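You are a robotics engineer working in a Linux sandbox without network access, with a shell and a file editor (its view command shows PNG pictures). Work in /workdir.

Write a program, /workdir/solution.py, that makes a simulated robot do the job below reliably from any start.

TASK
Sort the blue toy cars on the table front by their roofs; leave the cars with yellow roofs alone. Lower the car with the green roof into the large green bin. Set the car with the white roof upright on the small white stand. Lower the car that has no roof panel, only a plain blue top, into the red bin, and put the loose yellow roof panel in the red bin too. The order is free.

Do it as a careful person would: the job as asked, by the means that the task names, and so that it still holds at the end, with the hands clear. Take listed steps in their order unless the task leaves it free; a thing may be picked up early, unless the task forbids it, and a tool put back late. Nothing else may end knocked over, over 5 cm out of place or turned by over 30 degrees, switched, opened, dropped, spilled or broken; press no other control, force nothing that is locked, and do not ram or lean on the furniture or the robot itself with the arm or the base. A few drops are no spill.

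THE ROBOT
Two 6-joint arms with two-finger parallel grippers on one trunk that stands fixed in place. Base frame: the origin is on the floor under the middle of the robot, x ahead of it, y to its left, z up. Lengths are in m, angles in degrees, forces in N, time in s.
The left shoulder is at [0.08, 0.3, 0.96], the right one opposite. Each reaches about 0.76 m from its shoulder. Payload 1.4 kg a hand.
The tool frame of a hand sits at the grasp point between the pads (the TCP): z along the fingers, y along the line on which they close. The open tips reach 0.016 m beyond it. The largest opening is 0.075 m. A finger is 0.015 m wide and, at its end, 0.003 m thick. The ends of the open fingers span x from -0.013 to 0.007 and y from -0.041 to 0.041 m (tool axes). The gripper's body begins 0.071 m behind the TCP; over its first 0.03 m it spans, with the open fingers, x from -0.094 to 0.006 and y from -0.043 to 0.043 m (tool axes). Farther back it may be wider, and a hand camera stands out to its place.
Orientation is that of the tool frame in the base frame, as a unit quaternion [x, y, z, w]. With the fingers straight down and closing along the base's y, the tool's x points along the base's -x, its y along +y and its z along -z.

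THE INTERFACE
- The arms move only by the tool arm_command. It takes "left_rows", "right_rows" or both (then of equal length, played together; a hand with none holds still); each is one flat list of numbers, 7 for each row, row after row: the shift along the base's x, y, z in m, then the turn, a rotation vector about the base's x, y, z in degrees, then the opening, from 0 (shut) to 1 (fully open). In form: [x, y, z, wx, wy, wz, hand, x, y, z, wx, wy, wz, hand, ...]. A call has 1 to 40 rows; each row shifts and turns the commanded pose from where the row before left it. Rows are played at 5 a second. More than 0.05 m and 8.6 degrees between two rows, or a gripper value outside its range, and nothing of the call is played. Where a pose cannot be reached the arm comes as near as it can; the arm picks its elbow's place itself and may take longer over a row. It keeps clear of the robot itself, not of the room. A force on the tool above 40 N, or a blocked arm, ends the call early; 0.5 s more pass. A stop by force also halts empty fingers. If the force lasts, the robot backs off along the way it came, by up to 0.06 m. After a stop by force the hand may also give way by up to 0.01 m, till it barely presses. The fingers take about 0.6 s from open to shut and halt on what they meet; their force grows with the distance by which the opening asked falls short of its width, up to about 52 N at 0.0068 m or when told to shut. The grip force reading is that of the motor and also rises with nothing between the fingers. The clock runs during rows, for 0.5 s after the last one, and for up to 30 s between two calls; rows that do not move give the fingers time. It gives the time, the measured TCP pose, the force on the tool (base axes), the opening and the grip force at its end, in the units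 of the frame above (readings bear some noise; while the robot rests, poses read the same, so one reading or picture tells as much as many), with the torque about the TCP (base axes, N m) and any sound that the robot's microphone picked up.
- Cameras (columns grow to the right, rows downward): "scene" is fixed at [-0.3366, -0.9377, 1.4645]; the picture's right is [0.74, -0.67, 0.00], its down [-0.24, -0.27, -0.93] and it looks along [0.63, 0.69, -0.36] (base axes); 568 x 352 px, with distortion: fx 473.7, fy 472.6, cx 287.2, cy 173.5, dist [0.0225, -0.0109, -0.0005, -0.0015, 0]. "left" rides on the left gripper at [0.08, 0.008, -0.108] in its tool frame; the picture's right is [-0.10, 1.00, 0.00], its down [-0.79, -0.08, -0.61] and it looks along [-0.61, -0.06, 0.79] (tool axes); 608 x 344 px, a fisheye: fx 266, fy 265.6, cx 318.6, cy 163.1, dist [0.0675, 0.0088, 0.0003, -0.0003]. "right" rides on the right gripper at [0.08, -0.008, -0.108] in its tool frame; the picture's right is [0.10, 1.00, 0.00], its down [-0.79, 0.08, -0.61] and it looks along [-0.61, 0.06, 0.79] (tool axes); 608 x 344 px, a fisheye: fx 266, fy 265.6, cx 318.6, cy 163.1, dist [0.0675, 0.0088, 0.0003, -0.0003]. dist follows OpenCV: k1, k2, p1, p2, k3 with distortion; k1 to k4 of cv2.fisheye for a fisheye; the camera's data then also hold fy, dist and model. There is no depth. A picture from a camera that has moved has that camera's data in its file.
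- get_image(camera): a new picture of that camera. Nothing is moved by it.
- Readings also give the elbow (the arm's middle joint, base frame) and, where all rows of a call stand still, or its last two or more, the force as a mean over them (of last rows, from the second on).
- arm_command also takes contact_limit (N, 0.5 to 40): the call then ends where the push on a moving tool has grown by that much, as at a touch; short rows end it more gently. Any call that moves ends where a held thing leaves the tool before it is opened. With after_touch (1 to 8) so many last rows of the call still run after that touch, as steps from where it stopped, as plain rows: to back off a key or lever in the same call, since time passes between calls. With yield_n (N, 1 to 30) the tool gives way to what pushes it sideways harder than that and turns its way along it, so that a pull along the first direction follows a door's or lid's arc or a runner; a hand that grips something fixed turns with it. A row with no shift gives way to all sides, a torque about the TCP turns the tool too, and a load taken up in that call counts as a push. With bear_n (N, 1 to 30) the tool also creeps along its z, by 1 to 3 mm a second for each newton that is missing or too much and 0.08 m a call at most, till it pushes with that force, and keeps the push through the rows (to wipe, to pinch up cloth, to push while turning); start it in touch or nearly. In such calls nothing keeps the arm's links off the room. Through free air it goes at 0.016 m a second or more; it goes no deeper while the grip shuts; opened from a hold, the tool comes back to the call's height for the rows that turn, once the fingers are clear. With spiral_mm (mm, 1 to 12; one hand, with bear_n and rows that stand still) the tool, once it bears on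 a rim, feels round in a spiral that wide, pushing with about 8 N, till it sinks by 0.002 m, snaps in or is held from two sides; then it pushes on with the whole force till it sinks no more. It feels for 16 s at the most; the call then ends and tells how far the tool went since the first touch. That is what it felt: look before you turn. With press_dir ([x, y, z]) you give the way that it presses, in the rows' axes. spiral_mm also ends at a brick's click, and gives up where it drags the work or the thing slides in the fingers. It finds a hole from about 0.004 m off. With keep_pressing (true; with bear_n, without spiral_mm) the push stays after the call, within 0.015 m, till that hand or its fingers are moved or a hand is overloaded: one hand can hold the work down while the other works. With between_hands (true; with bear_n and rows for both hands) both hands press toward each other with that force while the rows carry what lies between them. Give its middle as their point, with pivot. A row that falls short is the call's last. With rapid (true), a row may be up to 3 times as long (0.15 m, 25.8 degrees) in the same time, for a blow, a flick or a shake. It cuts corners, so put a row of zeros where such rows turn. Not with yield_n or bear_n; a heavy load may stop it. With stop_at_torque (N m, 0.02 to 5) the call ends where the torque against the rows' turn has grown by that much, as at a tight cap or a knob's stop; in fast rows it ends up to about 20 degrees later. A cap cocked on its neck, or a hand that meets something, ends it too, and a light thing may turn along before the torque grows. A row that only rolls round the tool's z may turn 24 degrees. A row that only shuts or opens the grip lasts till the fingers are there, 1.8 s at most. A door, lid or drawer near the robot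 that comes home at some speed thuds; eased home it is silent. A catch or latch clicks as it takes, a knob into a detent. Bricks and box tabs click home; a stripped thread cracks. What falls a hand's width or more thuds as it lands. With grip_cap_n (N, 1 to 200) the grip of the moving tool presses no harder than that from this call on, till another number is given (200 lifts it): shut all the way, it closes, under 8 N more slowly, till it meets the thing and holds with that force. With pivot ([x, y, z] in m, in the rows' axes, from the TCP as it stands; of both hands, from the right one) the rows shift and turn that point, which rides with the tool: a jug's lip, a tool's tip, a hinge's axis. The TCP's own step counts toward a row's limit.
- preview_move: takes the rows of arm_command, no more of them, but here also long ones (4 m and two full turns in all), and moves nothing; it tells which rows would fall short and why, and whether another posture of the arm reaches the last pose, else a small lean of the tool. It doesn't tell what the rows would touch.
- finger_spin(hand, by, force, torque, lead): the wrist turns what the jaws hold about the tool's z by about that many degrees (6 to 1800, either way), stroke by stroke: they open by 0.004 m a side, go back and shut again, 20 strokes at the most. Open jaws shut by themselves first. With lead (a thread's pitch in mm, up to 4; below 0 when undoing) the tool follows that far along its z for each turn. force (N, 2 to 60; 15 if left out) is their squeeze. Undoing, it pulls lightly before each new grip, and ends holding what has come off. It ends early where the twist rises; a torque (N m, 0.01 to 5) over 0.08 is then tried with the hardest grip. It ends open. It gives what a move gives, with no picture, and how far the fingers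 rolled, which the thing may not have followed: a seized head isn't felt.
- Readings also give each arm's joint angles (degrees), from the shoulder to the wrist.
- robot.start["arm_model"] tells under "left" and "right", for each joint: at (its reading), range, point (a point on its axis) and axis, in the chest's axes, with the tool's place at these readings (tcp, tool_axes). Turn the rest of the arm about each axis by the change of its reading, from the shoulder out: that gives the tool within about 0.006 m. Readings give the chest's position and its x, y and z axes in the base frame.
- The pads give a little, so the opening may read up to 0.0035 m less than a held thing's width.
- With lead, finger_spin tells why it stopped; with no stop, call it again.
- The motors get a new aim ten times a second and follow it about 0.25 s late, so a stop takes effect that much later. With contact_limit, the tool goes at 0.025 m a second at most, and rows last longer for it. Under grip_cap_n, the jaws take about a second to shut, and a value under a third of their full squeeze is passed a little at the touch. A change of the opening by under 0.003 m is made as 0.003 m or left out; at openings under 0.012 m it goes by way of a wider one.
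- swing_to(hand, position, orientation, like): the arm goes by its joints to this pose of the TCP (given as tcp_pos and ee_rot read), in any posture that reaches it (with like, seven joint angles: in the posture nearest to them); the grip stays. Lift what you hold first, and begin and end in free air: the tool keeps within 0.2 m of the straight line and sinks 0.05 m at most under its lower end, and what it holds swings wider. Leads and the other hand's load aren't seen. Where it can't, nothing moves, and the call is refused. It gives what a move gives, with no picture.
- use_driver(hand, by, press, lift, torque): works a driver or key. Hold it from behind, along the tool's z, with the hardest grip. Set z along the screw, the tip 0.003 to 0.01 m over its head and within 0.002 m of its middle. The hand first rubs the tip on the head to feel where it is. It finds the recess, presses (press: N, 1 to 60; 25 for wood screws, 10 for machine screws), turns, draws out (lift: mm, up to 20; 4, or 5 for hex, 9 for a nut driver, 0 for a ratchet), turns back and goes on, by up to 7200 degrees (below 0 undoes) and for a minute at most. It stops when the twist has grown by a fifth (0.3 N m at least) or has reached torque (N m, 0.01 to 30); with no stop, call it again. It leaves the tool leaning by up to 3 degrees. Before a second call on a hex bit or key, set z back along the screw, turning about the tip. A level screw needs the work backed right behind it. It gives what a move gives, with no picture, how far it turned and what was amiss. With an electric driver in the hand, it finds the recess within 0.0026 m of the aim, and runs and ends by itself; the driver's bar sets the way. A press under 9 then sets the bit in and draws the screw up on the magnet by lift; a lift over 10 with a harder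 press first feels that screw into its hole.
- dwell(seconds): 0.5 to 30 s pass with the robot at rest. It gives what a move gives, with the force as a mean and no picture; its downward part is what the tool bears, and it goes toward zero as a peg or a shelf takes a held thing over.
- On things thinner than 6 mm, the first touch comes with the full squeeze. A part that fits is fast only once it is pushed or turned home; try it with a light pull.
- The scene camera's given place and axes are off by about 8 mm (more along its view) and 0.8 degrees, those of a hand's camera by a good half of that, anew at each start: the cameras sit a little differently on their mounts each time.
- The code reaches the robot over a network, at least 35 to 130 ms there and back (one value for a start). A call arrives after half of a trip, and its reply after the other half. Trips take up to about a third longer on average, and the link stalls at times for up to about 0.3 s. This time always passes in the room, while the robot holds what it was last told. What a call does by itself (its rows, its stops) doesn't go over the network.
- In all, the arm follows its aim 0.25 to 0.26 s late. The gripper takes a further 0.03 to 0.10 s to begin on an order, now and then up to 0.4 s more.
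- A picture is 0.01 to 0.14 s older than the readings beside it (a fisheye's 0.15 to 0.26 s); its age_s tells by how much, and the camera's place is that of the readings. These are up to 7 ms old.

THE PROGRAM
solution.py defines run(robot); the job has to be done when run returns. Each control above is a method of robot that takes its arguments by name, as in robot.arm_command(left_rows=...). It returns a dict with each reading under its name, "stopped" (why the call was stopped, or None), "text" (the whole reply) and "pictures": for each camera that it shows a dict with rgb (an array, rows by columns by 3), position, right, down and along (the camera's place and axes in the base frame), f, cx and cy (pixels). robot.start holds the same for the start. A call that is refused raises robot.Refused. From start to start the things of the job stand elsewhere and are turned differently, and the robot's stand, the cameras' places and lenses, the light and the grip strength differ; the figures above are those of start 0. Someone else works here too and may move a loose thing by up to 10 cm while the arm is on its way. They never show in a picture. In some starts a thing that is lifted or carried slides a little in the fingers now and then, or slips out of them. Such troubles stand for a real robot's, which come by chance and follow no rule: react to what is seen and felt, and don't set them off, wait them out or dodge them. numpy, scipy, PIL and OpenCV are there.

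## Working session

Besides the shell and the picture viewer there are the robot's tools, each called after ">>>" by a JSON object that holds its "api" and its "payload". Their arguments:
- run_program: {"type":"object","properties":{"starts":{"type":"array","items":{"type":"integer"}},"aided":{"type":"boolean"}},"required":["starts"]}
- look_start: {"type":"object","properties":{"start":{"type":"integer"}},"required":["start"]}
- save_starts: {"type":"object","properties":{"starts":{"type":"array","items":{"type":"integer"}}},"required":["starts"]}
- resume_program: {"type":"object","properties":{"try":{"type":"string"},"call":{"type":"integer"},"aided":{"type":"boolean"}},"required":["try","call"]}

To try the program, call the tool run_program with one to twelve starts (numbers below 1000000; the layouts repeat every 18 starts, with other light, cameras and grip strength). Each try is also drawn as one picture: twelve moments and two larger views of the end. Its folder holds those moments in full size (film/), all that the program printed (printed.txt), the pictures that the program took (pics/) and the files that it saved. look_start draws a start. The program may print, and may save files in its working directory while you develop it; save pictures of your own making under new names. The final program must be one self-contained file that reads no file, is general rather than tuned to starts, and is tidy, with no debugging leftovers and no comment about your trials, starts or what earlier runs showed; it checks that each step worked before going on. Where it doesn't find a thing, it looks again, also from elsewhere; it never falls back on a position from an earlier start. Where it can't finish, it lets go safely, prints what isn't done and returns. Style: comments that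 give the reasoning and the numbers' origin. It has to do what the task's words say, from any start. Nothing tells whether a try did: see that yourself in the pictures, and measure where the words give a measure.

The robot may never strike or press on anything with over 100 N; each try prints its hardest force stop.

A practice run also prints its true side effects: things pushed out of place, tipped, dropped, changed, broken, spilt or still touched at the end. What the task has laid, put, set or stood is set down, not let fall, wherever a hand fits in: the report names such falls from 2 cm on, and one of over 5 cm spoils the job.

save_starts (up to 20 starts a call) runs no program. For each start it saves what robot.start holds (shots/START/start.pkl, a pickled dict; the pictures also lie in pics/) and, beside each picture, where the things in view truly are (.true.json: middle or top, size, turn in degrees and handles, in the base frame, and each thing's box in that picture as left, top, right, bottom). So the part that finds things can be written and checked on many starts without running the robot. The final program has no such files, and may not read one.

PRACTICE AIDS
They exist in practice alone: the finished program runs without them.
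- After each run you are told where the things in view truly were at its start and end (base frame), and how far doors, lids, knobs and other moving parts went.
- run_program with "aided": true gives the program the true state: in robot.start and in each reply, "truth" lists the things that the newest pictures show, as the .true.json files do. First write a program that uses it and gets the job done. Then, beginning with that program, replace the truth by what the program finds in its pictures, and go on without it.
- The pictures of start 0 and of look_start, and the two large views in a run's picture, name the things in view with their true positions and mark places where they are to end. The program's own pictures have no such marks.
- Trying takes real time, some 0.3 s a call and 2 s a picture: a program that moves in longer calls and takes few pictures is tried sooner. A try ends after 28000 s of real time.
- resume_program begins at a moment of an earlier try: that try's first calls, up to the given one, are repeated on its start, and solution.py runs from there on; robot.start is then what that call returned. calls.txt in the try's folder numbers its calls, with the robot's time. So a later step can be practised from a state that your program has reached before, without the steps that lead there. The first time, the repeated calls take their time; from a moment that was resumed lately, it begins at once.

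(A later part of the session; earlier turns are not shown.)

View /workdir/v/a.png

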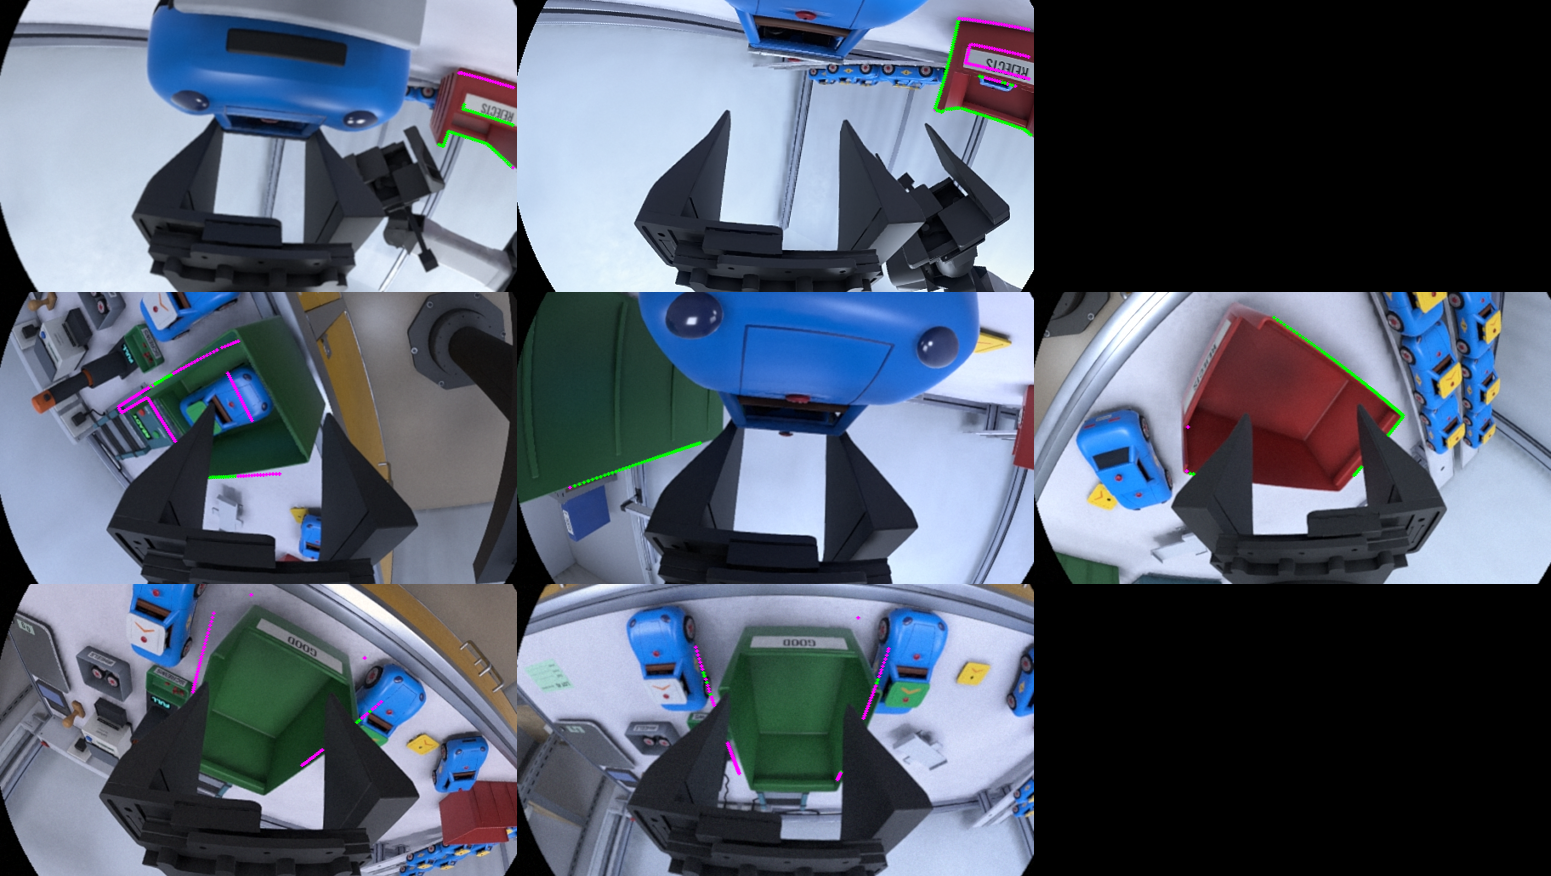

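```bash
cd /workdir && wc -l src/* && cat build.sh && cat src/00_head.py src/10_geometry.py src/20_arm.py
```

```text
   14 src/00_head.py
   97 src/10_geometry.py
  140 src/20_arm.py
  183 src/30_shapes.py
  213 src/40_picture.py
  398 src/50_world.py
  151 src/60_room.py
  172 src/70_plan.py
  333 src/80_job.py
 1701 total
#!/bin/sh
cd /workdir
if [ "$1" = final ]; then cat src/*.py > solution.py; else cat src/*.py dev/trace.py dev/rec.py > solution.py; fi
python -m py_compile solution.py && wc -l solution.py
"""Sorts the toy cars on the bench by their roofs."""
import cv2
import numpy as np
from scipy.spatial import ConvexHull
from scipy.spatial.transform import Rotation

HANDS = ('left', 'right')
MM = 0.001
DEG = np.pi / 180
BENCH = 0.85  # height of the bench top, the level that everything is referred to


class Trouble(Exception):
    """A step could not be done; the text says why."""


# ---------------------------------------------------------------- geometry
# Poses are 4 x 4 matrices. All helpers also take whole arrays of them.

def norm(v):
    return np.sqrt(np.einsum('...i,...i->...', v, v))


def unit(v):
    return v / (norm(v)[..., None] + 1e-12)


def pose_of(step):
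    """The pose with this shift (first three numbers) and rotation vector (last three)."""
    step = np.asarray(step, float)
    pose = np.zeros(step.shape[:-1] + (4, 4))
    turn = Rotation.from_rotvec(step[..., 3:].reshape(-1, 3)).as_matrix()
    pose[..., :3, :3] = turn.reshape(step.shape[:-1] + (3, 3))
    pose[..., :3, 3] = step[..., :3]
    pose[..., 3, 3] = 1
    return pose


def step_of(pose):
    """The inverse of pose_of."""
    turn = Rotation.from_matrix(pose[..., :3, :3].reshape(-1, 3, 3)).as_rotvec()
    return np.concatenate([pose[..., :3, 3], turn.reshape(pose.shape[:-2] + (3,))], -1)


def pose_from(position, axes):
    pose = np.eye(4)
    pose[:3, :3] = Rotation.from_matrix(np.transpose(axes)).as_matrix()
    pose[:3, 3] = position
    return pose


def upright(x, y, z, heading):
    x, y, z, heading = np.broadcast_arrays(x, y, z, heading)
    return pose_of(np.stack([x, y, z, 0 * x, 0 * x, heading], -1))


def leaning(x, y, z, heading, lean):
    """A hand with its fingers down, then leant so that they point toward the heading."""
    lean = np.asarray(lean, float)[..., None]
    return upright(x, y, z, heading) @ pose_of((np.pi - lean) * [0, 0, 0, 0, 1, 0])


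def heading_of(pose):
    return np.arctan2(pose[..., 1, 0], pose[..., 0, 0])


def inverse(pose):
    back = np.zeros_like(pose)
    back[..., :3, :3] = pose[..., :3, :3].swapaxes(-1, -2)
    back[..., :3, 3:] = -back[..., :3, :3] @ pose[..., :3, 3:]
    back[..., 3, 3] = 1
    return back


def moved(pose, points):
    return points @ pose[..., :3, :3].swapaxes(-1, -2) + pose[..., None, :3, 3]


def gap(goal, pose):
    """Shift and turn, in the base's axes, that lead from the pose to the goal."""
    change = goal @ inverse(pose)
    change[..., :3, 3] = goal[..., :3, 3] - pose[..., :3, 3]
    return step_of(change)


def over(value):
    return np.maximum(value, 0)


def joined(*terms):
    """Misfits of many kinds as one vector. The first term has the full number of axes."""
    return np.concatenate([t if t.ndim == terms[0].ndim else t[..., None] for t in terms], -1)


def minimise(misfit, x, rounds, longest=0.25):
    """Levenberg-Marquardt on each row of x at once. Returns the rows and their squared misfits."""
    x = np.array(x, float)
    eye, nudge = np.eye(x.shape[1]), 2e-4
    damping = np.full(len(x), 10.0)
    now = misfit(x[:, None])[:, 0]
    for _ in range(rounds):
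        slope = (misfit(x[:, None] + nudge * eye) - now[:, None]) / nudge
        step = -np.linalg.solve(slope @ slope.swapaxes(1, 2) + damping[:, None, None] * eye,
                                slope @ now[..., None])[..., 0]
        step *= np.minimum(1, longest / (np.abs(step).max(1, keepdims=True) + 1e-12))
        trial = misfit((x + step)[:, None])[:, 0]
        better = norm(trial) < norm(now)
        x[better] += step[better]
        now[better] = trial[better]
        damping = np.where(better, damping / 3, damping * 8)
    return x, norm(now) ** 2


# ---------------------------------------------------------------- the arms

JOINTS = [0, 1, 3, 4, 5, 6]  # the third of the seven listed joints does not move
STIFFNESS = np.array([80, 80, 80, 10, 10, 10.0])  # N m/rad, from the sag under a load
# By so much a joint trails its command through friction; the shoulder's grows with the reach (per m).
DEAD_BAND = np.array([0.2, 0.0, 0.25, 0.35, 0.25, 0.25]) * DEG
SHOULDER_BAND = np.array([0, 1.2, 0, 0, 0, 0]) * DEG
STRAIGHT_ELBOW = 14 * DEG  # the elbow's reading with the arm stretched
LEVER = np.array([1, 1, 1, 0.15, 0.15, 0.15])  # a turn counts as the shift it gives at 0.15 m


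class Arm:
    """One arm's kinematics, and its motion along paths of joint angles."""

    def __init__(self, robot, hand):
        self.robot, self.hand = robot, hand
        start = robot.start
        model = start['arm_model'][hand]
        chest = pose_from(start['chest position'], start['chest axes'])
        self.home = np.array(model['at'])[JOINTS] * DEG
        self.limits = np.array(model['range'])[JOINTS].T * DEG
        # With the elbow nearer to straight, the joints' friction can read as 40 N and stop the arm.
        self.limits[0, 2] = STRAIGHT_ELBOW + 9 * DEG
        self.points = moved(chest, np.array(model['point'])[JOINTS])
        self.axes = unit(np.array(model['axis'])[JOINTS] @ chest[:3, :3].T)
        self.home_tool = chest @ pose_from(model['tcp'], model['tool_axes'])
        self.twists = np.zeros((6, 4, 4))
        self.twists[:, :3, :3] = np.cross(np.eye(3), self.axes[:, None])
        self.twists[:, :3, 3] = np.cross(self.points, self.axes)

        self.read(start)
        picture = start['pictures'][hand]
        self.mount = inverse(self.reading) @ pose_from(
            picture['position'], [picture['right'], picture['down'], picture['along']])
        self.aim = self.reading  # the commanded pose, from which the next row starts
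        self.goal = self.q  # the joint angles last asked for
        self.side = np.zeros(6)  # which way each joint last moved
        self.trim = np.zeros(6)  # what the last corrections added to the command
        self.opening = 1.0
        self.weight, self.weight_at = 0.0, np.zeros(3)  # the load, and where in the tool it acts

    def links(self, q):
        """How each link has been displaced from the model's posture at these joint angles."""
        turn = (q - self.home)[..., None, None]
        links = np.eye(4) + np.sin(turn) * self.twists + (1 - np.cos(turn)) * (self.twists @ self.twists)
        for joint in range(1, 6):
            links[..., joint, :, :] = links[..., joint - 1, :, :] @ links[..., joint, :, :]
        return links

    def tool(self, q):
        return self.links(q)[..., 5, :, :] @ self.home_tool

    def strain(self, q):
        """A misfit that sets in 12 degrees before a joint's limit and is steep in the last 4."""
        spare = np.minimum(q - self.limits[0], self.limits[1] - q)
        return over(12 * DEG - spare) / (4 * DEG) + over(4 * DEG - spare) / (0.3 * DEG)

    @staticmethod
    def stretch(q):
        """A misfit for less than 15 mm of reach to spare. Upper arm and forearm are 0.516 m together."""
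        return over(15 * MM - 0.516 * (1 - np.cos((q[..., 2] - STRAIGHT_ELBOW) / 2))) / (3 * MM)

    def read(self, reply):
        """Takes the readings over. The tool's pose is read finer than the joints, so it refines them."""
        axes = Rotation.from_quat(reply[self.hand + '_ee_rot']).as_matrix().T
        self.reading = pose_from(reply[self.hand + '_tcp_pos'], axes)
        self.width = reply[self.hand + '_gripper_width']
        rough = np.array(reply[self.hand + '_joint angles'])[JOINTS] * DEG
        self.q = minimise(lambda q: np.concatenate(
            [gap(self.reading, self.tool(q)) * LEVER / (0.15 * MM), (q - rough) / (0.3 * DEG)], -1),
            [rough], 2)[0][0]

    def aim_for(self, q):
        """The command that brings the soft joints to rest at q, against friction and the load."""
        links = self.links(q)
        centre = moved(links[5] @ self.home_tool, self.weight_at[None])
        axes = (links[:, :3, :3] @ self.axes[..., None])[..., 0]
        points = moved(links, self.points[:, None])[:, 0]
        torque = (np.cross(centre - points, [0, 0, self.weight]) * axes).sum(1)
        band = DEAD_BAND + SHOULDER_BAND * norm((centre[0] - points[1])[:2])
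        return self.tool(np.clip(q + self.side * band + self.trim + torque / STIFFNESS, *self.limits))

    def play(self, aims):
        """Sends the poses as rows, cut to the 0.05 m and 8.6 degrees that a row may have."""
        rows = []
        for aim in aims:
            step = gap(aim, self.aim)
            parts = 1 + int(max(norm(step[:3]) / 0.045, norm(step[3:]) / (8 * DEG)))
            rows += [[*step[:3] / parts, *step[3:] / DEG / parts, self.opening]] * parts
            self.aim = aim
        for first in range(0, len(rows), 40):
            flat = np.ravel(rows[first:first + 40]).tolist()
            reply = self.robot.arm_command(**{self.hand + '_rows': flat})
            self.read(reply)
            if reply['stopped']:  # the commanded pose is now the measured one
                self.aim, self.goal, self.side, self.trim = self.reading, self.q, np.zeros(6), np.zeros(6)
                raise Trouble(f"the {self.hand} arm was stopped: {reply['stopped']}")

    def follow(self, path, pace=1.0):
        """Goes through the postures, at about 0.12 m/s and 25 degrees/s times the pace."""
        aims, last = [], self.q
        for corner in path:
            shift = norm(gap(self.tool(corner), self.tool(last))[:3])
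            parts = 1 + int(max(shift / 0.025, np.abs(corner - last).max() / (5 * DEG)) / pace)
            side = np.where(np.abs(corner - last) > 0.15 * DEG, np.sign(corner - last), self.side)
            # A correction holds near where it was made, and only until its joint turns back.
            self.trim *= (side == self.side) * np.exp(-np.abs(corner - last).max() / (15 * DEG))
            self.side = side
            aims += [self.aim_for(q) for q in np.linspace(last, corner, parts + 1)[1:]]
            last = corner
        self.goal = last
        self.play(aims + aims[-1:])

    def settle(self, within=1.3 * MM, tries=6):
        """Corrects what friction has left of the way to the goal. For free air only."""
        goal, scale = self.tool(self.goal), np.array([1, 1, 1, 0.05, 0.05, 0.05])
        for _ in range(tries):
            if norm(gap(goal, self.reading) * scale) < within:
                break
            # The shoulder sticks most. The others do the work of any joint that has not answered so far.
            reluctance = np.array([1, 5, 1, 1, 1, 1]) / DEG * (1 + (self.trim / (0.7 * DEG)) ** 2)
            better = minimise(lambda q: np.concatenate(
                [gap(goal, self.tool(q)) * scale / (0.5 * MM), (q - self.q) * reluctance], -1), [self.q], 3)[0][0]
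            self.trim = np.clip(self.trim + 0.85 * (better - self.q), -2.5 * DEG, 2.5 * DEG)
            self.play([self.aim_for(self.goal)])

    def sink(self, q):
        """The last millimetres down to q. Friction may swallow half of them, so they are made up for;
        if the hand rests on something, the soft arm turns that into 3 N at the most."""
        self.follow([q], 0.3)
        for _ in range(2):
            short = self.reading[2, 3] - self.tool(q)[2, 3]
            if short > 2.5 * MM:
                self.play([upright(0, 0, -min(short, 6 * MM), 0) @ self.aim])

    def grip(self, opening):
        self.opening = opening
        self.play([self.aim] * 4)
```

```bash
cd /workdir && cat src/30_shapes.py src/40_picture.py
```

```text
# ---------------------------------------------------------------- the shapes of things
# Each shape is a set of painted convex parts. The sizes, in mm, were measured in close pictures.
# A thing's frame lies on the ground under its middle, with x toward its front and z up.

NONE, BLUE, GREEN, RED, YELLOW, WHITE, DARK = range(7)


class Shape:
    def __init__(self, parts, colour=NONE, blocks=None, glossy=False):
        self.colour = colour  # the paint that covers most of it
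        self.paints = np.array([paint for paint, _ in parts])
        self.parts = [np.array(points, float) * MM for _, points in parts]
        planes, firsts, edges, sides, owners = [], [], [], [], []
        for number, points in enumerate(self.parts):
            hull = ConvexHull(points)
            _, kept, face = np.unique(hull.equations.round(5) + 0.0, axis=0, return_index=True, return_inverse=True)
            face = face.ravel() + len(planes)
            firsts.append(len(planes))
            planes += list(hull.equations[kept])
            for triangle, corner in np.argwhere(face[:, None] < face[hull.neighbors]):
                edges.append(points[np.delete(hull.simplices[triangle], corner)])
                sides.append((face[triangle], face[hull.neighbors[triangle, corner]]))
                owners.append(number)
        self.planes, self.firsts = np.array(planes, np.float32), firsts
        self.edges, self.sides, self.owners = np.array(edges), np.array(sides), np.array(owners)
        self.ahead = 2 * MM * (self.paints != colour) * (colour == BLUE)  # a car's flat details win a tie
        corners = np.vstack(self.parts)
        self.low, self.high = corners.min(0), corners.max(0)
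        self.middle = (self.low + self.high) / 2
        self.radius = norm(corners - self.middle).max()
        self.corners = corners[ConvexHull(corners).vertices]
        outer = (corners @ self.planes[:, :3].T + self.planes[:, 3]).max(0) < MM
        self.glossy = np.flatnonzero(glossy & outer & (np.abs(self.planes[:, 2]) < 0.5))
        blocks = [np.array(points) * MM for points in blocks] if blocks else [corners]
        self.blocks = np.array([(points.min(0), points.max(0)) for points in blocks]).swapaxes(0, 1)

    def distance(self, points):
        """From each point to the nearest of the blocks that stand for the shape; below 0 inside."""
        distance = norm(points - self.middle) - self.radius
        near = distance < 0.1
        out = np.maximum(self.blocks[0] - points[near, None], points[near, None] - self.blocks[1])
        distance[near] = (norm(np.maximum(out, 0)) + np.minimum(out.max(-1), 0)).min(-1)
        return distance

    def cast(self, pose, rays):
        """How far each ray from the camera goes to the shape (inf: it misses), and the part it meets.
        That is -1 on a glossy outer wall seen at over 60 degrees, which mirrors the bench and has no colour."""
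        depth, part = np.full(len(rays), np.inf), np.zeros(len(rays), int)
        eye, rays = inverse(pose)[:3, 3], rays @ pose[:3, :3]
        way = self.middle - eye
        near = (norm(way) < self.radius) | (norm(np.cross(rays, way)) < self.radius) & (rays @ way > 0)
        if near.any():
            slope = rays[near].astype(np.float32) @ self.planes[:, :3].T + np.float32(1e-9)
            reach = -(self.planes @ np.append(eye, 1).astype(np.float32)) / slope
            enter = np.maximum.reduceat(np.where(slope < 0, reach, -np.inf), self.firsts, axis=1)
            leave = np.minimum.reduceat(np.where(slope < 0, np.inf, reach), self.firsts, axis=1)
            enter[(enter > leave) | (enter < 0)] = np.inf
            sheen = (reach[:, self.glossy] == enter.min(1, keepdims=True)) & (slope[:, self.glossy] > -0.5)
            depth[near], part[near] = enter.min(1), np.where(sheen.any(1), -1, (enter - self.ahead).argmin(1))
        return depth, part


def box(xs, ys, zs):
    return [(x, y, z) for x in xs for y in ys for z in zs]


def other_side(points):
    return [(x, -y, z) for x, y, z in points]


def both_sides(points):
    return list(points) + other_side(points)


def ring(radius, corners):
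    angle = (np.arange(corners) + 0.5) * 2 * np.pi / corners
    return zip(radius * np.cos(angle), radius * np.sin(angle))


def screw(x, z):
    return [(x + a, b, z - down) for a, b in ring(SIZE['screw'][0], 8) for down in (0, 1.5)]


def wheel_disc(x, radius, ys):
    return [(x + a, y, 17 + b) for a, b in ring(radius, 16 if radius > 8 else 8) for y in ys]


def roof_panel(paint, x, z):
    """The parts of a panel: four tabs, and on them a thin plate of 45 by 57 mm with round corners."""
    near, far, inner, outer, high = SIZE['tabs']
    signs = [(a, b) for a in (-1, 1) for b in (-1, 1)]
    tabs = [box((x + a * near, x + a * far), (b * inner, b * outer), (z, z + high)) for a, b in signs]
    plate = [(x + a * u, b * v, z + w) for u, v, w in SIZE['panel'] for a, b in signs]
    return [(paint, points) for points in tabs + [plate]]


SIZE = dict(
    nose=[(82, 12.5, 14), (81.5, 12.5, 27), (78.5, 30.5, 11.5), (79, 29.5, 29), (73, 20, 37.5), (69.5, 39, 10.5), (71, 39.5, 30.5), (67, 33, 38.5), (48, 40, 8), (49, 42.5, 32), (48.5, 36, 43), (48, 15, 43)],
    doors=[(19.5, 36, 9), (20, 39, 29), (19, 36.5, 40.5), (18.5, 28.5, 47), (-25, 36, 8.5), (-24.5, 39.5, 28.5), (-25, 37.5, 41), (-25, 28, 46)],
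    tail=[(-52, 40, 8), (-51.5, 42.5, 32.5), (-52.5, 35.5, 45.5), (-72, 38, 9.5), (-72.5, 40, 34.5), (-73, 31.5, 45), (-78, 31, 12), (-79, 30.5, 38), (-80.5, 14, 14.5), (-81, 14.5, 41)],
    cabin=[(20, 32, 45.5), (-52, 30, 45), (5.5, 25.5, 60.5), (-39, 25, 59.5)],
    side=[(7, 29.5, 46.5), (-34.5, 28.5, 47), (0.5, 27, 57), (-32, 26.5, 56.5)],
    screen=[(18.5, 24, 47), (8, 20.5, 57)],
    rear=[(-52.5, 24, 46), (-39, 20, 58)],
    panel=[(22.5, 23, 4), (20.5, 26, 4.5), (14.5, 28.5, 4.5), (22.5, 22.5, 5.5), (20, 25.5, 5.5), (15, 28, 5.5), (19, 12, 7)],
    tabs=[5, 13, 26.5, 28, 4.5],
    grille=[(82, 13.5, 17), (82, 13.5, 22.5)],
    screw=[4.5],
    screws=[(-24, 65), (33, 47)],
    plain_screw=[(-24.5, 65.5)],
    wheels=[48.5, -51, 17, 32, 42.5, 11.5, 4.5],
    roof=[-18.5, 57.5],
    bin=[116.5, 74.5, 112.5, 70, 124.5, 68, 10.5, 3, 5],
    label=[53, 31.5, 56],
    stand=[85, 25, 38, 4, 4, 8, 14, 41.5, 3.5, 3],
    foot=[12, 12, 25, 26.5, 2.5],
    tip=[(6, 2.5, 16.5), (-5.5, 2.5, 17.5), (6.5, 6.5, -10), (-19, 5, 1)],
    root=[(7, 21.5, -47.5), (-41, 8, -33.5), (-54, 20, -51)],
)


def car_shape(roof):
    """A car with a roof panel of that paint, or with none (BLUE). The roof is its last part."""
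    S = SIZE
    parts = [(BLUE, both_sides(p)) for p in (S['nose'] + S['doors'][:4], S['doors'], S['doors'][4:] + S['tail'], S['cabin'])]
    for pane in (S['screen'], S['rear'], S['grille']):
        parts.append((DARK, both_sides([(x - np.sign(x) * back, y, z) for x, y, z in pane for back in (0, 0.5)])))
    one_side = [(DARK, [(x, y - back, z) for x, y, z in S['side'] for back in (0, 0.5)])]
    front, rear, radius, inner, outer, rim, hub = S['wheels']
    for x in (front, rear):
        one_side += [(DARK, wheel_disc(x, radius, (inner, outer))), (WHITE, wheel_disc(x, rim, (outer, outer + 0.3))),
                     (RED, wheel_disc(x, hub, (outer, outer + 1.2)))]
    parts += one_side + [(paint, other_side(points)) for paint, points in one_side]
    parts += [(RED, screw(*S['screws'][1])), (RED, screw(*(S['plain_screw'] if roof == BLUE else S['screws'])[0]))]
    parts += [(BLUE, box((-36, 3), (-22, 22), (59, 60.5)))] if roof == BLUE else roof_panel(roof, *S['roof'])
    blocks = [box((-81, 82), (-42, 42), (0, 46)), box((-46, 13), (-29, 29), (46, 65))]
    return Shape(parts, BLUE, blocks)


def bin_shape(paint):
    """An open bin that widens a little upward. Its front wall is low and bears a white label."""
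    top_x, top_y, foot_x, foot_y, height, front, post, wall, floor = SIZE['bin']

    def piece(xs, ys, zs):  # x and y as at the rim
        return [(x - np.sign(x) * (top_x - foot_x) * (1 - z / height), y - np.sign(y) * (top_y - foot_y) * (1 - z / height), z)
                for x, y, z in box(xs, ys, zs)]
    side = [piece((-top_x, top_x), (top_y - wall, top_y), (0, height)),
            piece((top_x - wall, top_x), (top_y - post, top_y), (front, height))]
    pieces = side + [other_side(points) for points in side] + [
        piece((-top_x, wall - top_x), (-top_y, top_y), (0, height)),
        piece((top_x - wall, top_x), (-top_y, top_y), (0, front)),
        piece((-top_x, 15 - top_x), (-top_y, top_y), (107, 111))]  # a ledge along the back wall
    half, low, high = SIZE['label']
    label = piece((top_x - 1, top_x + 0.5), (-half, half), (low, high))
    bottom = piece((-top_x, top_x), (-top_y, top_y), (0, floor))
    return Shape([(paint, points) for points in pieces + [bottom]] + [(WHITE, label)], paint, pieces, glossy=True)


def stand_shape():
    """A plate on a pedestal, with a lip at each end and a lipped tab at each side. It is as white as
    the bench; what shows are its upright faces, which are darker. So each piece is dark with a white top."""
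    length, width, top, thick, lip, lip_height, tab, tab_out, tab_height, tab_lip = SIZE['stand']
    pieces = [((-length - lip, length + lip), (-width, width), top - thick, top),
              ((-tab, tab), (-tab_out - tab_lip, tab_out + tab_lip), top - thick, top)]
    for sign in (-1, 1):
        pieces += [((sign * length, sign * (length + lip)), (-width, width), top, top + lip_height),
                   ((-tab, tab), (sign * tab_out, sign * (tab_out + tab_lip)), top, top + tab_height)]
    x, y = SIZE['foot'][2:4]
    return Shape([(DARK, box(xs, ys, (low, high - 0.1))) for xs, ys, low, high in pieces] +
                 [(WHITE, box(xs, ys, (high - 0.1, high))) for xs, ys, _, high in pieces] +
                 [(NONE, box((-x, x), (-y, y), (0, 3)))])


def fingers_shape(width):
    """The two fingers in the tool frame, that far apart."""
    pieces = [SIZE['tip'], SIZE['tip'][2:] + SIZE['root']]
    pieces = [[(x, width / MM / 2 + y * out, z) for x, y, z in points for out in (0, 1)] for points in pieces]
    return Shape([(DARK, points) for points in pieces + [other_side(points) for points in pieces]])


HAND_BODY = Shape([(DARK, box((-94, 9), (-66, 66), (-75, -48))), (DARK, box((-94, 9), (-45, 45), (-190, -75)))])


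# ---------------------------------------------------------------- pictures

def ramp(value, low, high):
    return np.clip((value - low) / (high - low), 0, 1)


class Picture:
    """A hand camera's picture. Poses given to it are in the camera's frame."""

    def __init__(self, data):
        self.focal, self.centre = np.array([data['f'], data['fy']]), np.array([data['cx'], data['cy']])
        self.angles = np.linspace(0, np.pi / 2, 400)
        self.radii = self.angles * (1 + sum(k * self.angles ** (2 * i + 2) for i, k in enumerate(data['dist'])))
        self.size = np.array(data['rgb'].shape[1::-1])
        rgb = cv2.GaussianBlur(data['rgb'].astype(np.float32), (0, 0), 0.7)
        # The bench and the walls are nearly grey, so the bright, pale pixels give the colour cast.
        pale = (rgb.min(2) > 0.7 * rgb.max(2)) & (rgb.min(2) > 100) & (rgb.max(2) < 250)
        if pale.sum() > 2000:
            rgb *= rgb[pale].mean() / rgb[pale].mean(0)
        self.rgb = rgb
        hue, saturation, value = cv2.split(cv2.cvtColor(rgb + 6, cv2.COLOR_RGB2HSV))
        # cues[paint] rises by about 1 where a pixel of that paint begins.
        self.cues = np.zeros((7,) + hue.shape, np.float32)
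        for paint, middle, half, least in ((BLUE, 209, 20, 0.36), (GREEN, 128, 36, 0.22),
                                           (RED, 355, 24, 0.24), (YELLOW, 48, 18, 0.28)):
            off = np.abs((hue - middle + 180) % 360 - 180)
            self.cues[paint] = ramp(off, half + 5, half - 5) * ramp(saturation, least - 0.08, least + 0.12)
        self.cues[DARK] = -np.log(value + 10) / 0.7
        self.brightness = value / np.percentile(value, 90)  # about 1 on the white bench
        self.paint = np.where(self.cues[BLUE:WHITE].max(0) > 0.5, BLUE + self.cues[BLUE:WHITE].argmax(0),
                              np.where(self.brightness > 0.5, WHITE, DARK))

    def pixels(self, points):
        side = norm(points[..., :2]) + 1e-9
        angle = np.arctan2(side, points[..., 2])
        radius = np.interp(angle, self.angles, self.radii)
        return points[..., :2] * (radius / side)[..., None] * self.focal + self.centre

    def rays(self, pixels):
        flat = (pixels - self.centre) / self.focal
        angle = np.interp(norm(flat), self.radii, self.angles)[..., None]
        return np.concatenate([unit(flat) * np.sin(angle), np.cos(angle)], -1)

    def shows(self, pixels):
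        """Inside the picture, and inside the lens's circle."""
        return (np.abs(pixels - self.size / 2) < self.size / 2 - 4).all(-1) & (norm(pixels - self.centre) < 312)

    @staticmethod
    def at(plane, pixels):
        return cv2.remap(plane, pixels.astype(np.float32), None, cv2.INTER_LINEAR, borderMode=cv2.BORDER_REPLICATE)

    @staticmethod
    def first_hits(scene, rays):
        """For each ray: the depth, the number of the shape in the scene, its part and its paint."""
        depth, which, part, paint = np.full(len(rays), np.inf), *np.full((3, len(rays)), [[-1], [0], [NONE]])
        for number, (shape, pose) in enumerate(scene):
            far, piece = shape.cast(pose, rays)
            hit = far < depth
            depth[hit], which[hit], part[hit] = far[hit], number, piece[hit]
            paint[hit] = np.append(shape.paints, NONE)[piece[hit]]
        return depth, which, part, paint

    def outline(self, shape, pose, others, spacing=4.0):
        """Points on the edges of the shape that ought to show, their directions, and the paints beside them."""
        eye = inverse(pose)[:3, 3]
        facing = (shape.planes @ np.append(eye, 1) > 0)[shape.sides]
        edges = np.flatnonzero(facing[:, 0] != facing[:, 1])
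        ends = shape.edges[edges]
        run = np.append(0, np.cumsum(norm(np.diff(unit(ends - eye), axis=1))[:, 0] * self.focal[0]))
        spot = np.interp(np.arange(0.5, run[-1], max(spacing, run[-1] / 1200)), run, np.arange(len(run)))
        edges, ends = edges[spot.astype(int)], ends[spot.astype(int)]
        along = ends[:, 1] - ends[:, 0]
        points, along = ends[:, 0] + (spot % 1)[:, None] * along, unit(along)
        pixels, across = self.edge_pixels(pose, points, along)
        keep = self.shows(pixels)
        edges, points, along, pixels, across = (a[keep] for a in (edges, points, along, pixels, across))

        probes = pixels + np.array([0, -1.5, 1.5])[:, None, None] * across
        depth, which, part, paint = (a.reshape(3, -1) for a in self.first_hits(
            [(shape, pose)] + others, self.rays(probes.reshape(-1, 2))))
        distance = norm(points - eye)
        keep = (depth[0] > distance - 2.5 * MM) & ((which[1:] == 0) & (part[1:] == shape.owners[edges])).any(0)
        keep &= ((which[1:] <= 0) | (depth[1:] > distance)).all(0)
        keep &= (paint[1] != paint[2]) & ~np.isin(paint[1:], (NONE, WHITE)).all(0)
        return points[keep], along[keep], paint[1:].T[keep]

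    def edge_pixels(self, pose, points, along):
        """Where edge points lie in the picture, and the direction across the edge there."""
        pixels = self.pixels(moved(pose, points))
        tangent = unit(self.pixels(moved(pose, points + 0.2 * MM * along)) - pixels)
        return pixels, tangent[:, ::-1] * [-1, 1]

    def edge_signs(self, pixels, across, paints, reach):
        """For each point, at whole pixels across its edge: how well an edge between its paints shows
        (0 to 1), and exactly where that edge lies."""
        offsets = np.arange(-reach - 2, reach + 3)
        line = pixels[:, None] + offsets[:, None] * across[:, None]
        tangent = across[:, None, ::-1] * [-1, 1]
        rgb = sum(self.at(self.rgb, line + side * tangent) for side in (-1, 0, 1)) / 3
        slope = norm(rgb[:, 2:] - rgb[:, :-2])
        before, peak, after = slope[:, :-2], slope[:, 1:-1], slope[:, 2:]
        cues = np.array([self.at(cue, line) for cue in self.cues])
        rows = np.arange(len(pixels))
        change = cues[paints[:, 0], rows] - cues[paints[:, 1], rows]
        fits = ramp(change[:, :-4] - change[:, 4:], 0.1, 0.5)
        contrast = peak / (norm(rgb[:, 2:-2]) + 40)
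        sign = fits * ramp(contrast, 0.02, 0.10) * (0.7 + 0.3 * peak / (peak.max(1, keepdims=True) + 1e-6))
        sign *= (peak >= before) & (peak > after) & self.shows(line[:, 2:-2])
        exact = offsets[2:-2] + 0.5 * (after - before) / np.maximum(2 * peak - before - after, 1e-6)
        return sign, np.where(sign > 0, exact, 1e3)

    def fit(self, shape, pose, spread, others, chance):
        """Lays the shape's edges on the picture's. spread is the covariance of the pose's error."""
        prior = np.linalg.inv(spread + 1e-10 * np.eye(6))
        start = pose
        for stage, blur in enumerate((2.5, 1.6, 1.0, 1.0)):
            points, along, paints = self.outline(shape, pose, others)
            if len(points) < 16:
                return None
            pixels, across = self.edge_pixels(pose, points, along)
            lever = ((self.pixels(moved(pose @ pose_of(1e-5 * np.eye(6)), points)) - pixels) * across).sum(-1).T / 1e-5
            # The shapes are right to about 0.7 mm, edges are found to about 0.6 pixels.
            error = np.hypot(0.6, 0.7 * MM * self.focal[0] / norm(moved(pose, points)))
            doubt = np.sqrt(((lever @ spread) * lever).sum(1))
            reach = int(np.clip(2.5 * doubt.max() * (stage == 0), 4 + 2 * error.max(), 20))
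            sign, exact = self.edge_signs(pixels, across, paints, reach)
            so_far = step_of(inverse(start) @ pose)
            step = np.zeros(6)
            if stage == 0:
                wide = cv2.GaussianBlur(sign.astype(np.float32), (9, 1), 1.6) * 4
                wide = np.pad(np.minimum(wide, 1), ((0, 0), (1, 1)))
                step = search(lambda steps: wide[np.arange(len(wide)), np.clip(
                    steps @ lever.T + reach + 1.5, 0, 2 * reach + 2).astype(int)].mean(1) * 30, spread, chance, 500)
            for _ in range(4):
                off = (exact - (lever @ step)[:, None]) / error[:, None]
                vote = sign / (1 + (off / (1.5 * blur)) ** 2) ** 2
                best = vote.argmax(1)[:, None]
                vote, found, off = (np.take_along_axis(a, best, 1)[:, 0] for a in (vote, exact, off))
                # Neighbouring points err together, so all of them count as 16 at most.
                weight = np.sqrt(vote * min(1, 16 / (vote.sum() + 1e-9))) / error
                rows = lever * weight[:, None]
                step = np.linalg.solve(4 * rows.T @ rows + prior, 4 * rows.T @ (found * weight) - prior @ so_far)
            pose = pose @ pose_of(step)
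        seen = (np.take_along_axis(sign, best, 1)[:, 0] > 0.2) & (np.abs(off) < 2)
        return Fit(pose, rows, found * weight - rows @ step, seen.mean(), seen.sum())

    def around(self, shape, pose, span, count):
        """About so many pixels, evenly spread, within that distance of the shape's middle."""
        middle = moved(pose, shape.middle[None])[0]
        angle = np.arcsin(span / norm(middle)) if span < norm(middle) else np.pi
        grain = max(1, round(min(angle, 1) * self.focal[0] * np.sqrt(np.pi / count)))
        pixels = np.mgrid[0:self.size[0]:grain, 0:self.size[1]:grain].reshape(2, -1).T
        pixels = pixels[self.shows(pixels)]
        return pixels[self.rays(pixels) @ unit(middle) > np.cos(angle)]

    def paint_shares(self, shape, pose, others):
        """How much of the shape's main colour, and of its last part's, is there (nan: out of sight)."""
        pixels = self.around(shape, pose, shape.radius, 2500)
        _, which, part, paint = self.first_hits([(shape, pose)] + others, self.rays(pixels))
        right = self.paint[pixels[:, 1], pixels[:, 0]] == paint
        groups = (which == 0) & (paint == shape.colour), (which == 0) & (part == len(shape.parts) - 1)
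        return [right[group].mean() if group.sum() >= 15 else np.nan for group in groups]

    def bright_around(self, shape, pose, others):
        """Whether three quarters of the shape and its surroundings are nearly as bright as the bench."""
        pixels = self.around(shape, pose, 1.3 * shape.radius, 2500)
        pixels = pixels[self.first_hits(others, self.rays(pixels))[1] < 0]
        return len(pixels) > 50 and np.percentile(self.brightness[pixels[:, 1], pixels[:, 0]], 25) > 0.7

    def locate(self, shape, pose, spread, others, chance):
        """A rough pose from afar: the one at which the shape's box covers its own colour best."""
        middle = moved(pose, shape.middle[None])[0]
        pixels = self.around(shape, pose, shape.radius + 2.5 * np.sqrt(np.diag(spread)[:3].max()), 4000)
        rays, paint = self.rays(pixels), self.paint[pixels[:, 1], pixels[:, 0]]
        depth, _, _, known = self.first_hits(others, rays)
        worth = np.where(paint == shape.colour, 1.0, np.where(paint == WHITE, -0.7, -0.2))
        worth[(depth < norm(middle)) | (known == shape.colour) & (paint == shape.colour)] = 0
        if (worth > 0).sum() < 8:
            return None
        rays, worth = rays[worth != 0].astype(np.float32), worth[worth != 0]
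        low, high = shape.low, shape.high - [0, 0, 0.012 * (shape.colour == BLUE)]

        def cover(steps):
            back = inverse(pose @ pose_of(steps)).astype(np.float32)
            slant = 1 / (back[:, :3, :3] @ rays.T + np.float32(1e-9))
            first, second = ((bound[:, None].astype(np.float32) - back[:, :3, 3:]) * slant for bound in (low, high))
            return (np.minimum(first, second).max(1).clip(0) < np.maximum(first, second).min(1)) @ worth / 4
        return pose @ pose_of(search(cover, spread, chance, 400))


class Fit:
    """A pose that a picture gave: rows @ (step from it) should equal values."""

    def __init__(self, pose, rows, values, agreement, points):
        basis, self.rows = np.linalg.qr(rows)
        self.pose, self.values = pose, basis.T @ values
        self.agreement, self.points = agreement, points


def search(score, spread, chance, count):
    """The cross-entropy method: the likely step of the highest score."""
    prior = np.linalg.inv(spread + 1e-10 * np.eye(6))
    steps = chance.multivariate_normal(np.zeros(6), spread, 2 * count, method='eigh')
    steps[0] = 0
    scatter = steps.copy()
    for shrink in (0.35, 0.2, 0.12, 0.06, 0):
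        order = np.argsort(((steps @ prior) * steps).sum(1) / 2 - score(steps))
        best = steps[order[:12]]
        steps = best[chance.integers(12, size=count)] + shrink * chance.permutation(scatter)[:count]
        steps[:12] = best
    return best[0]
```

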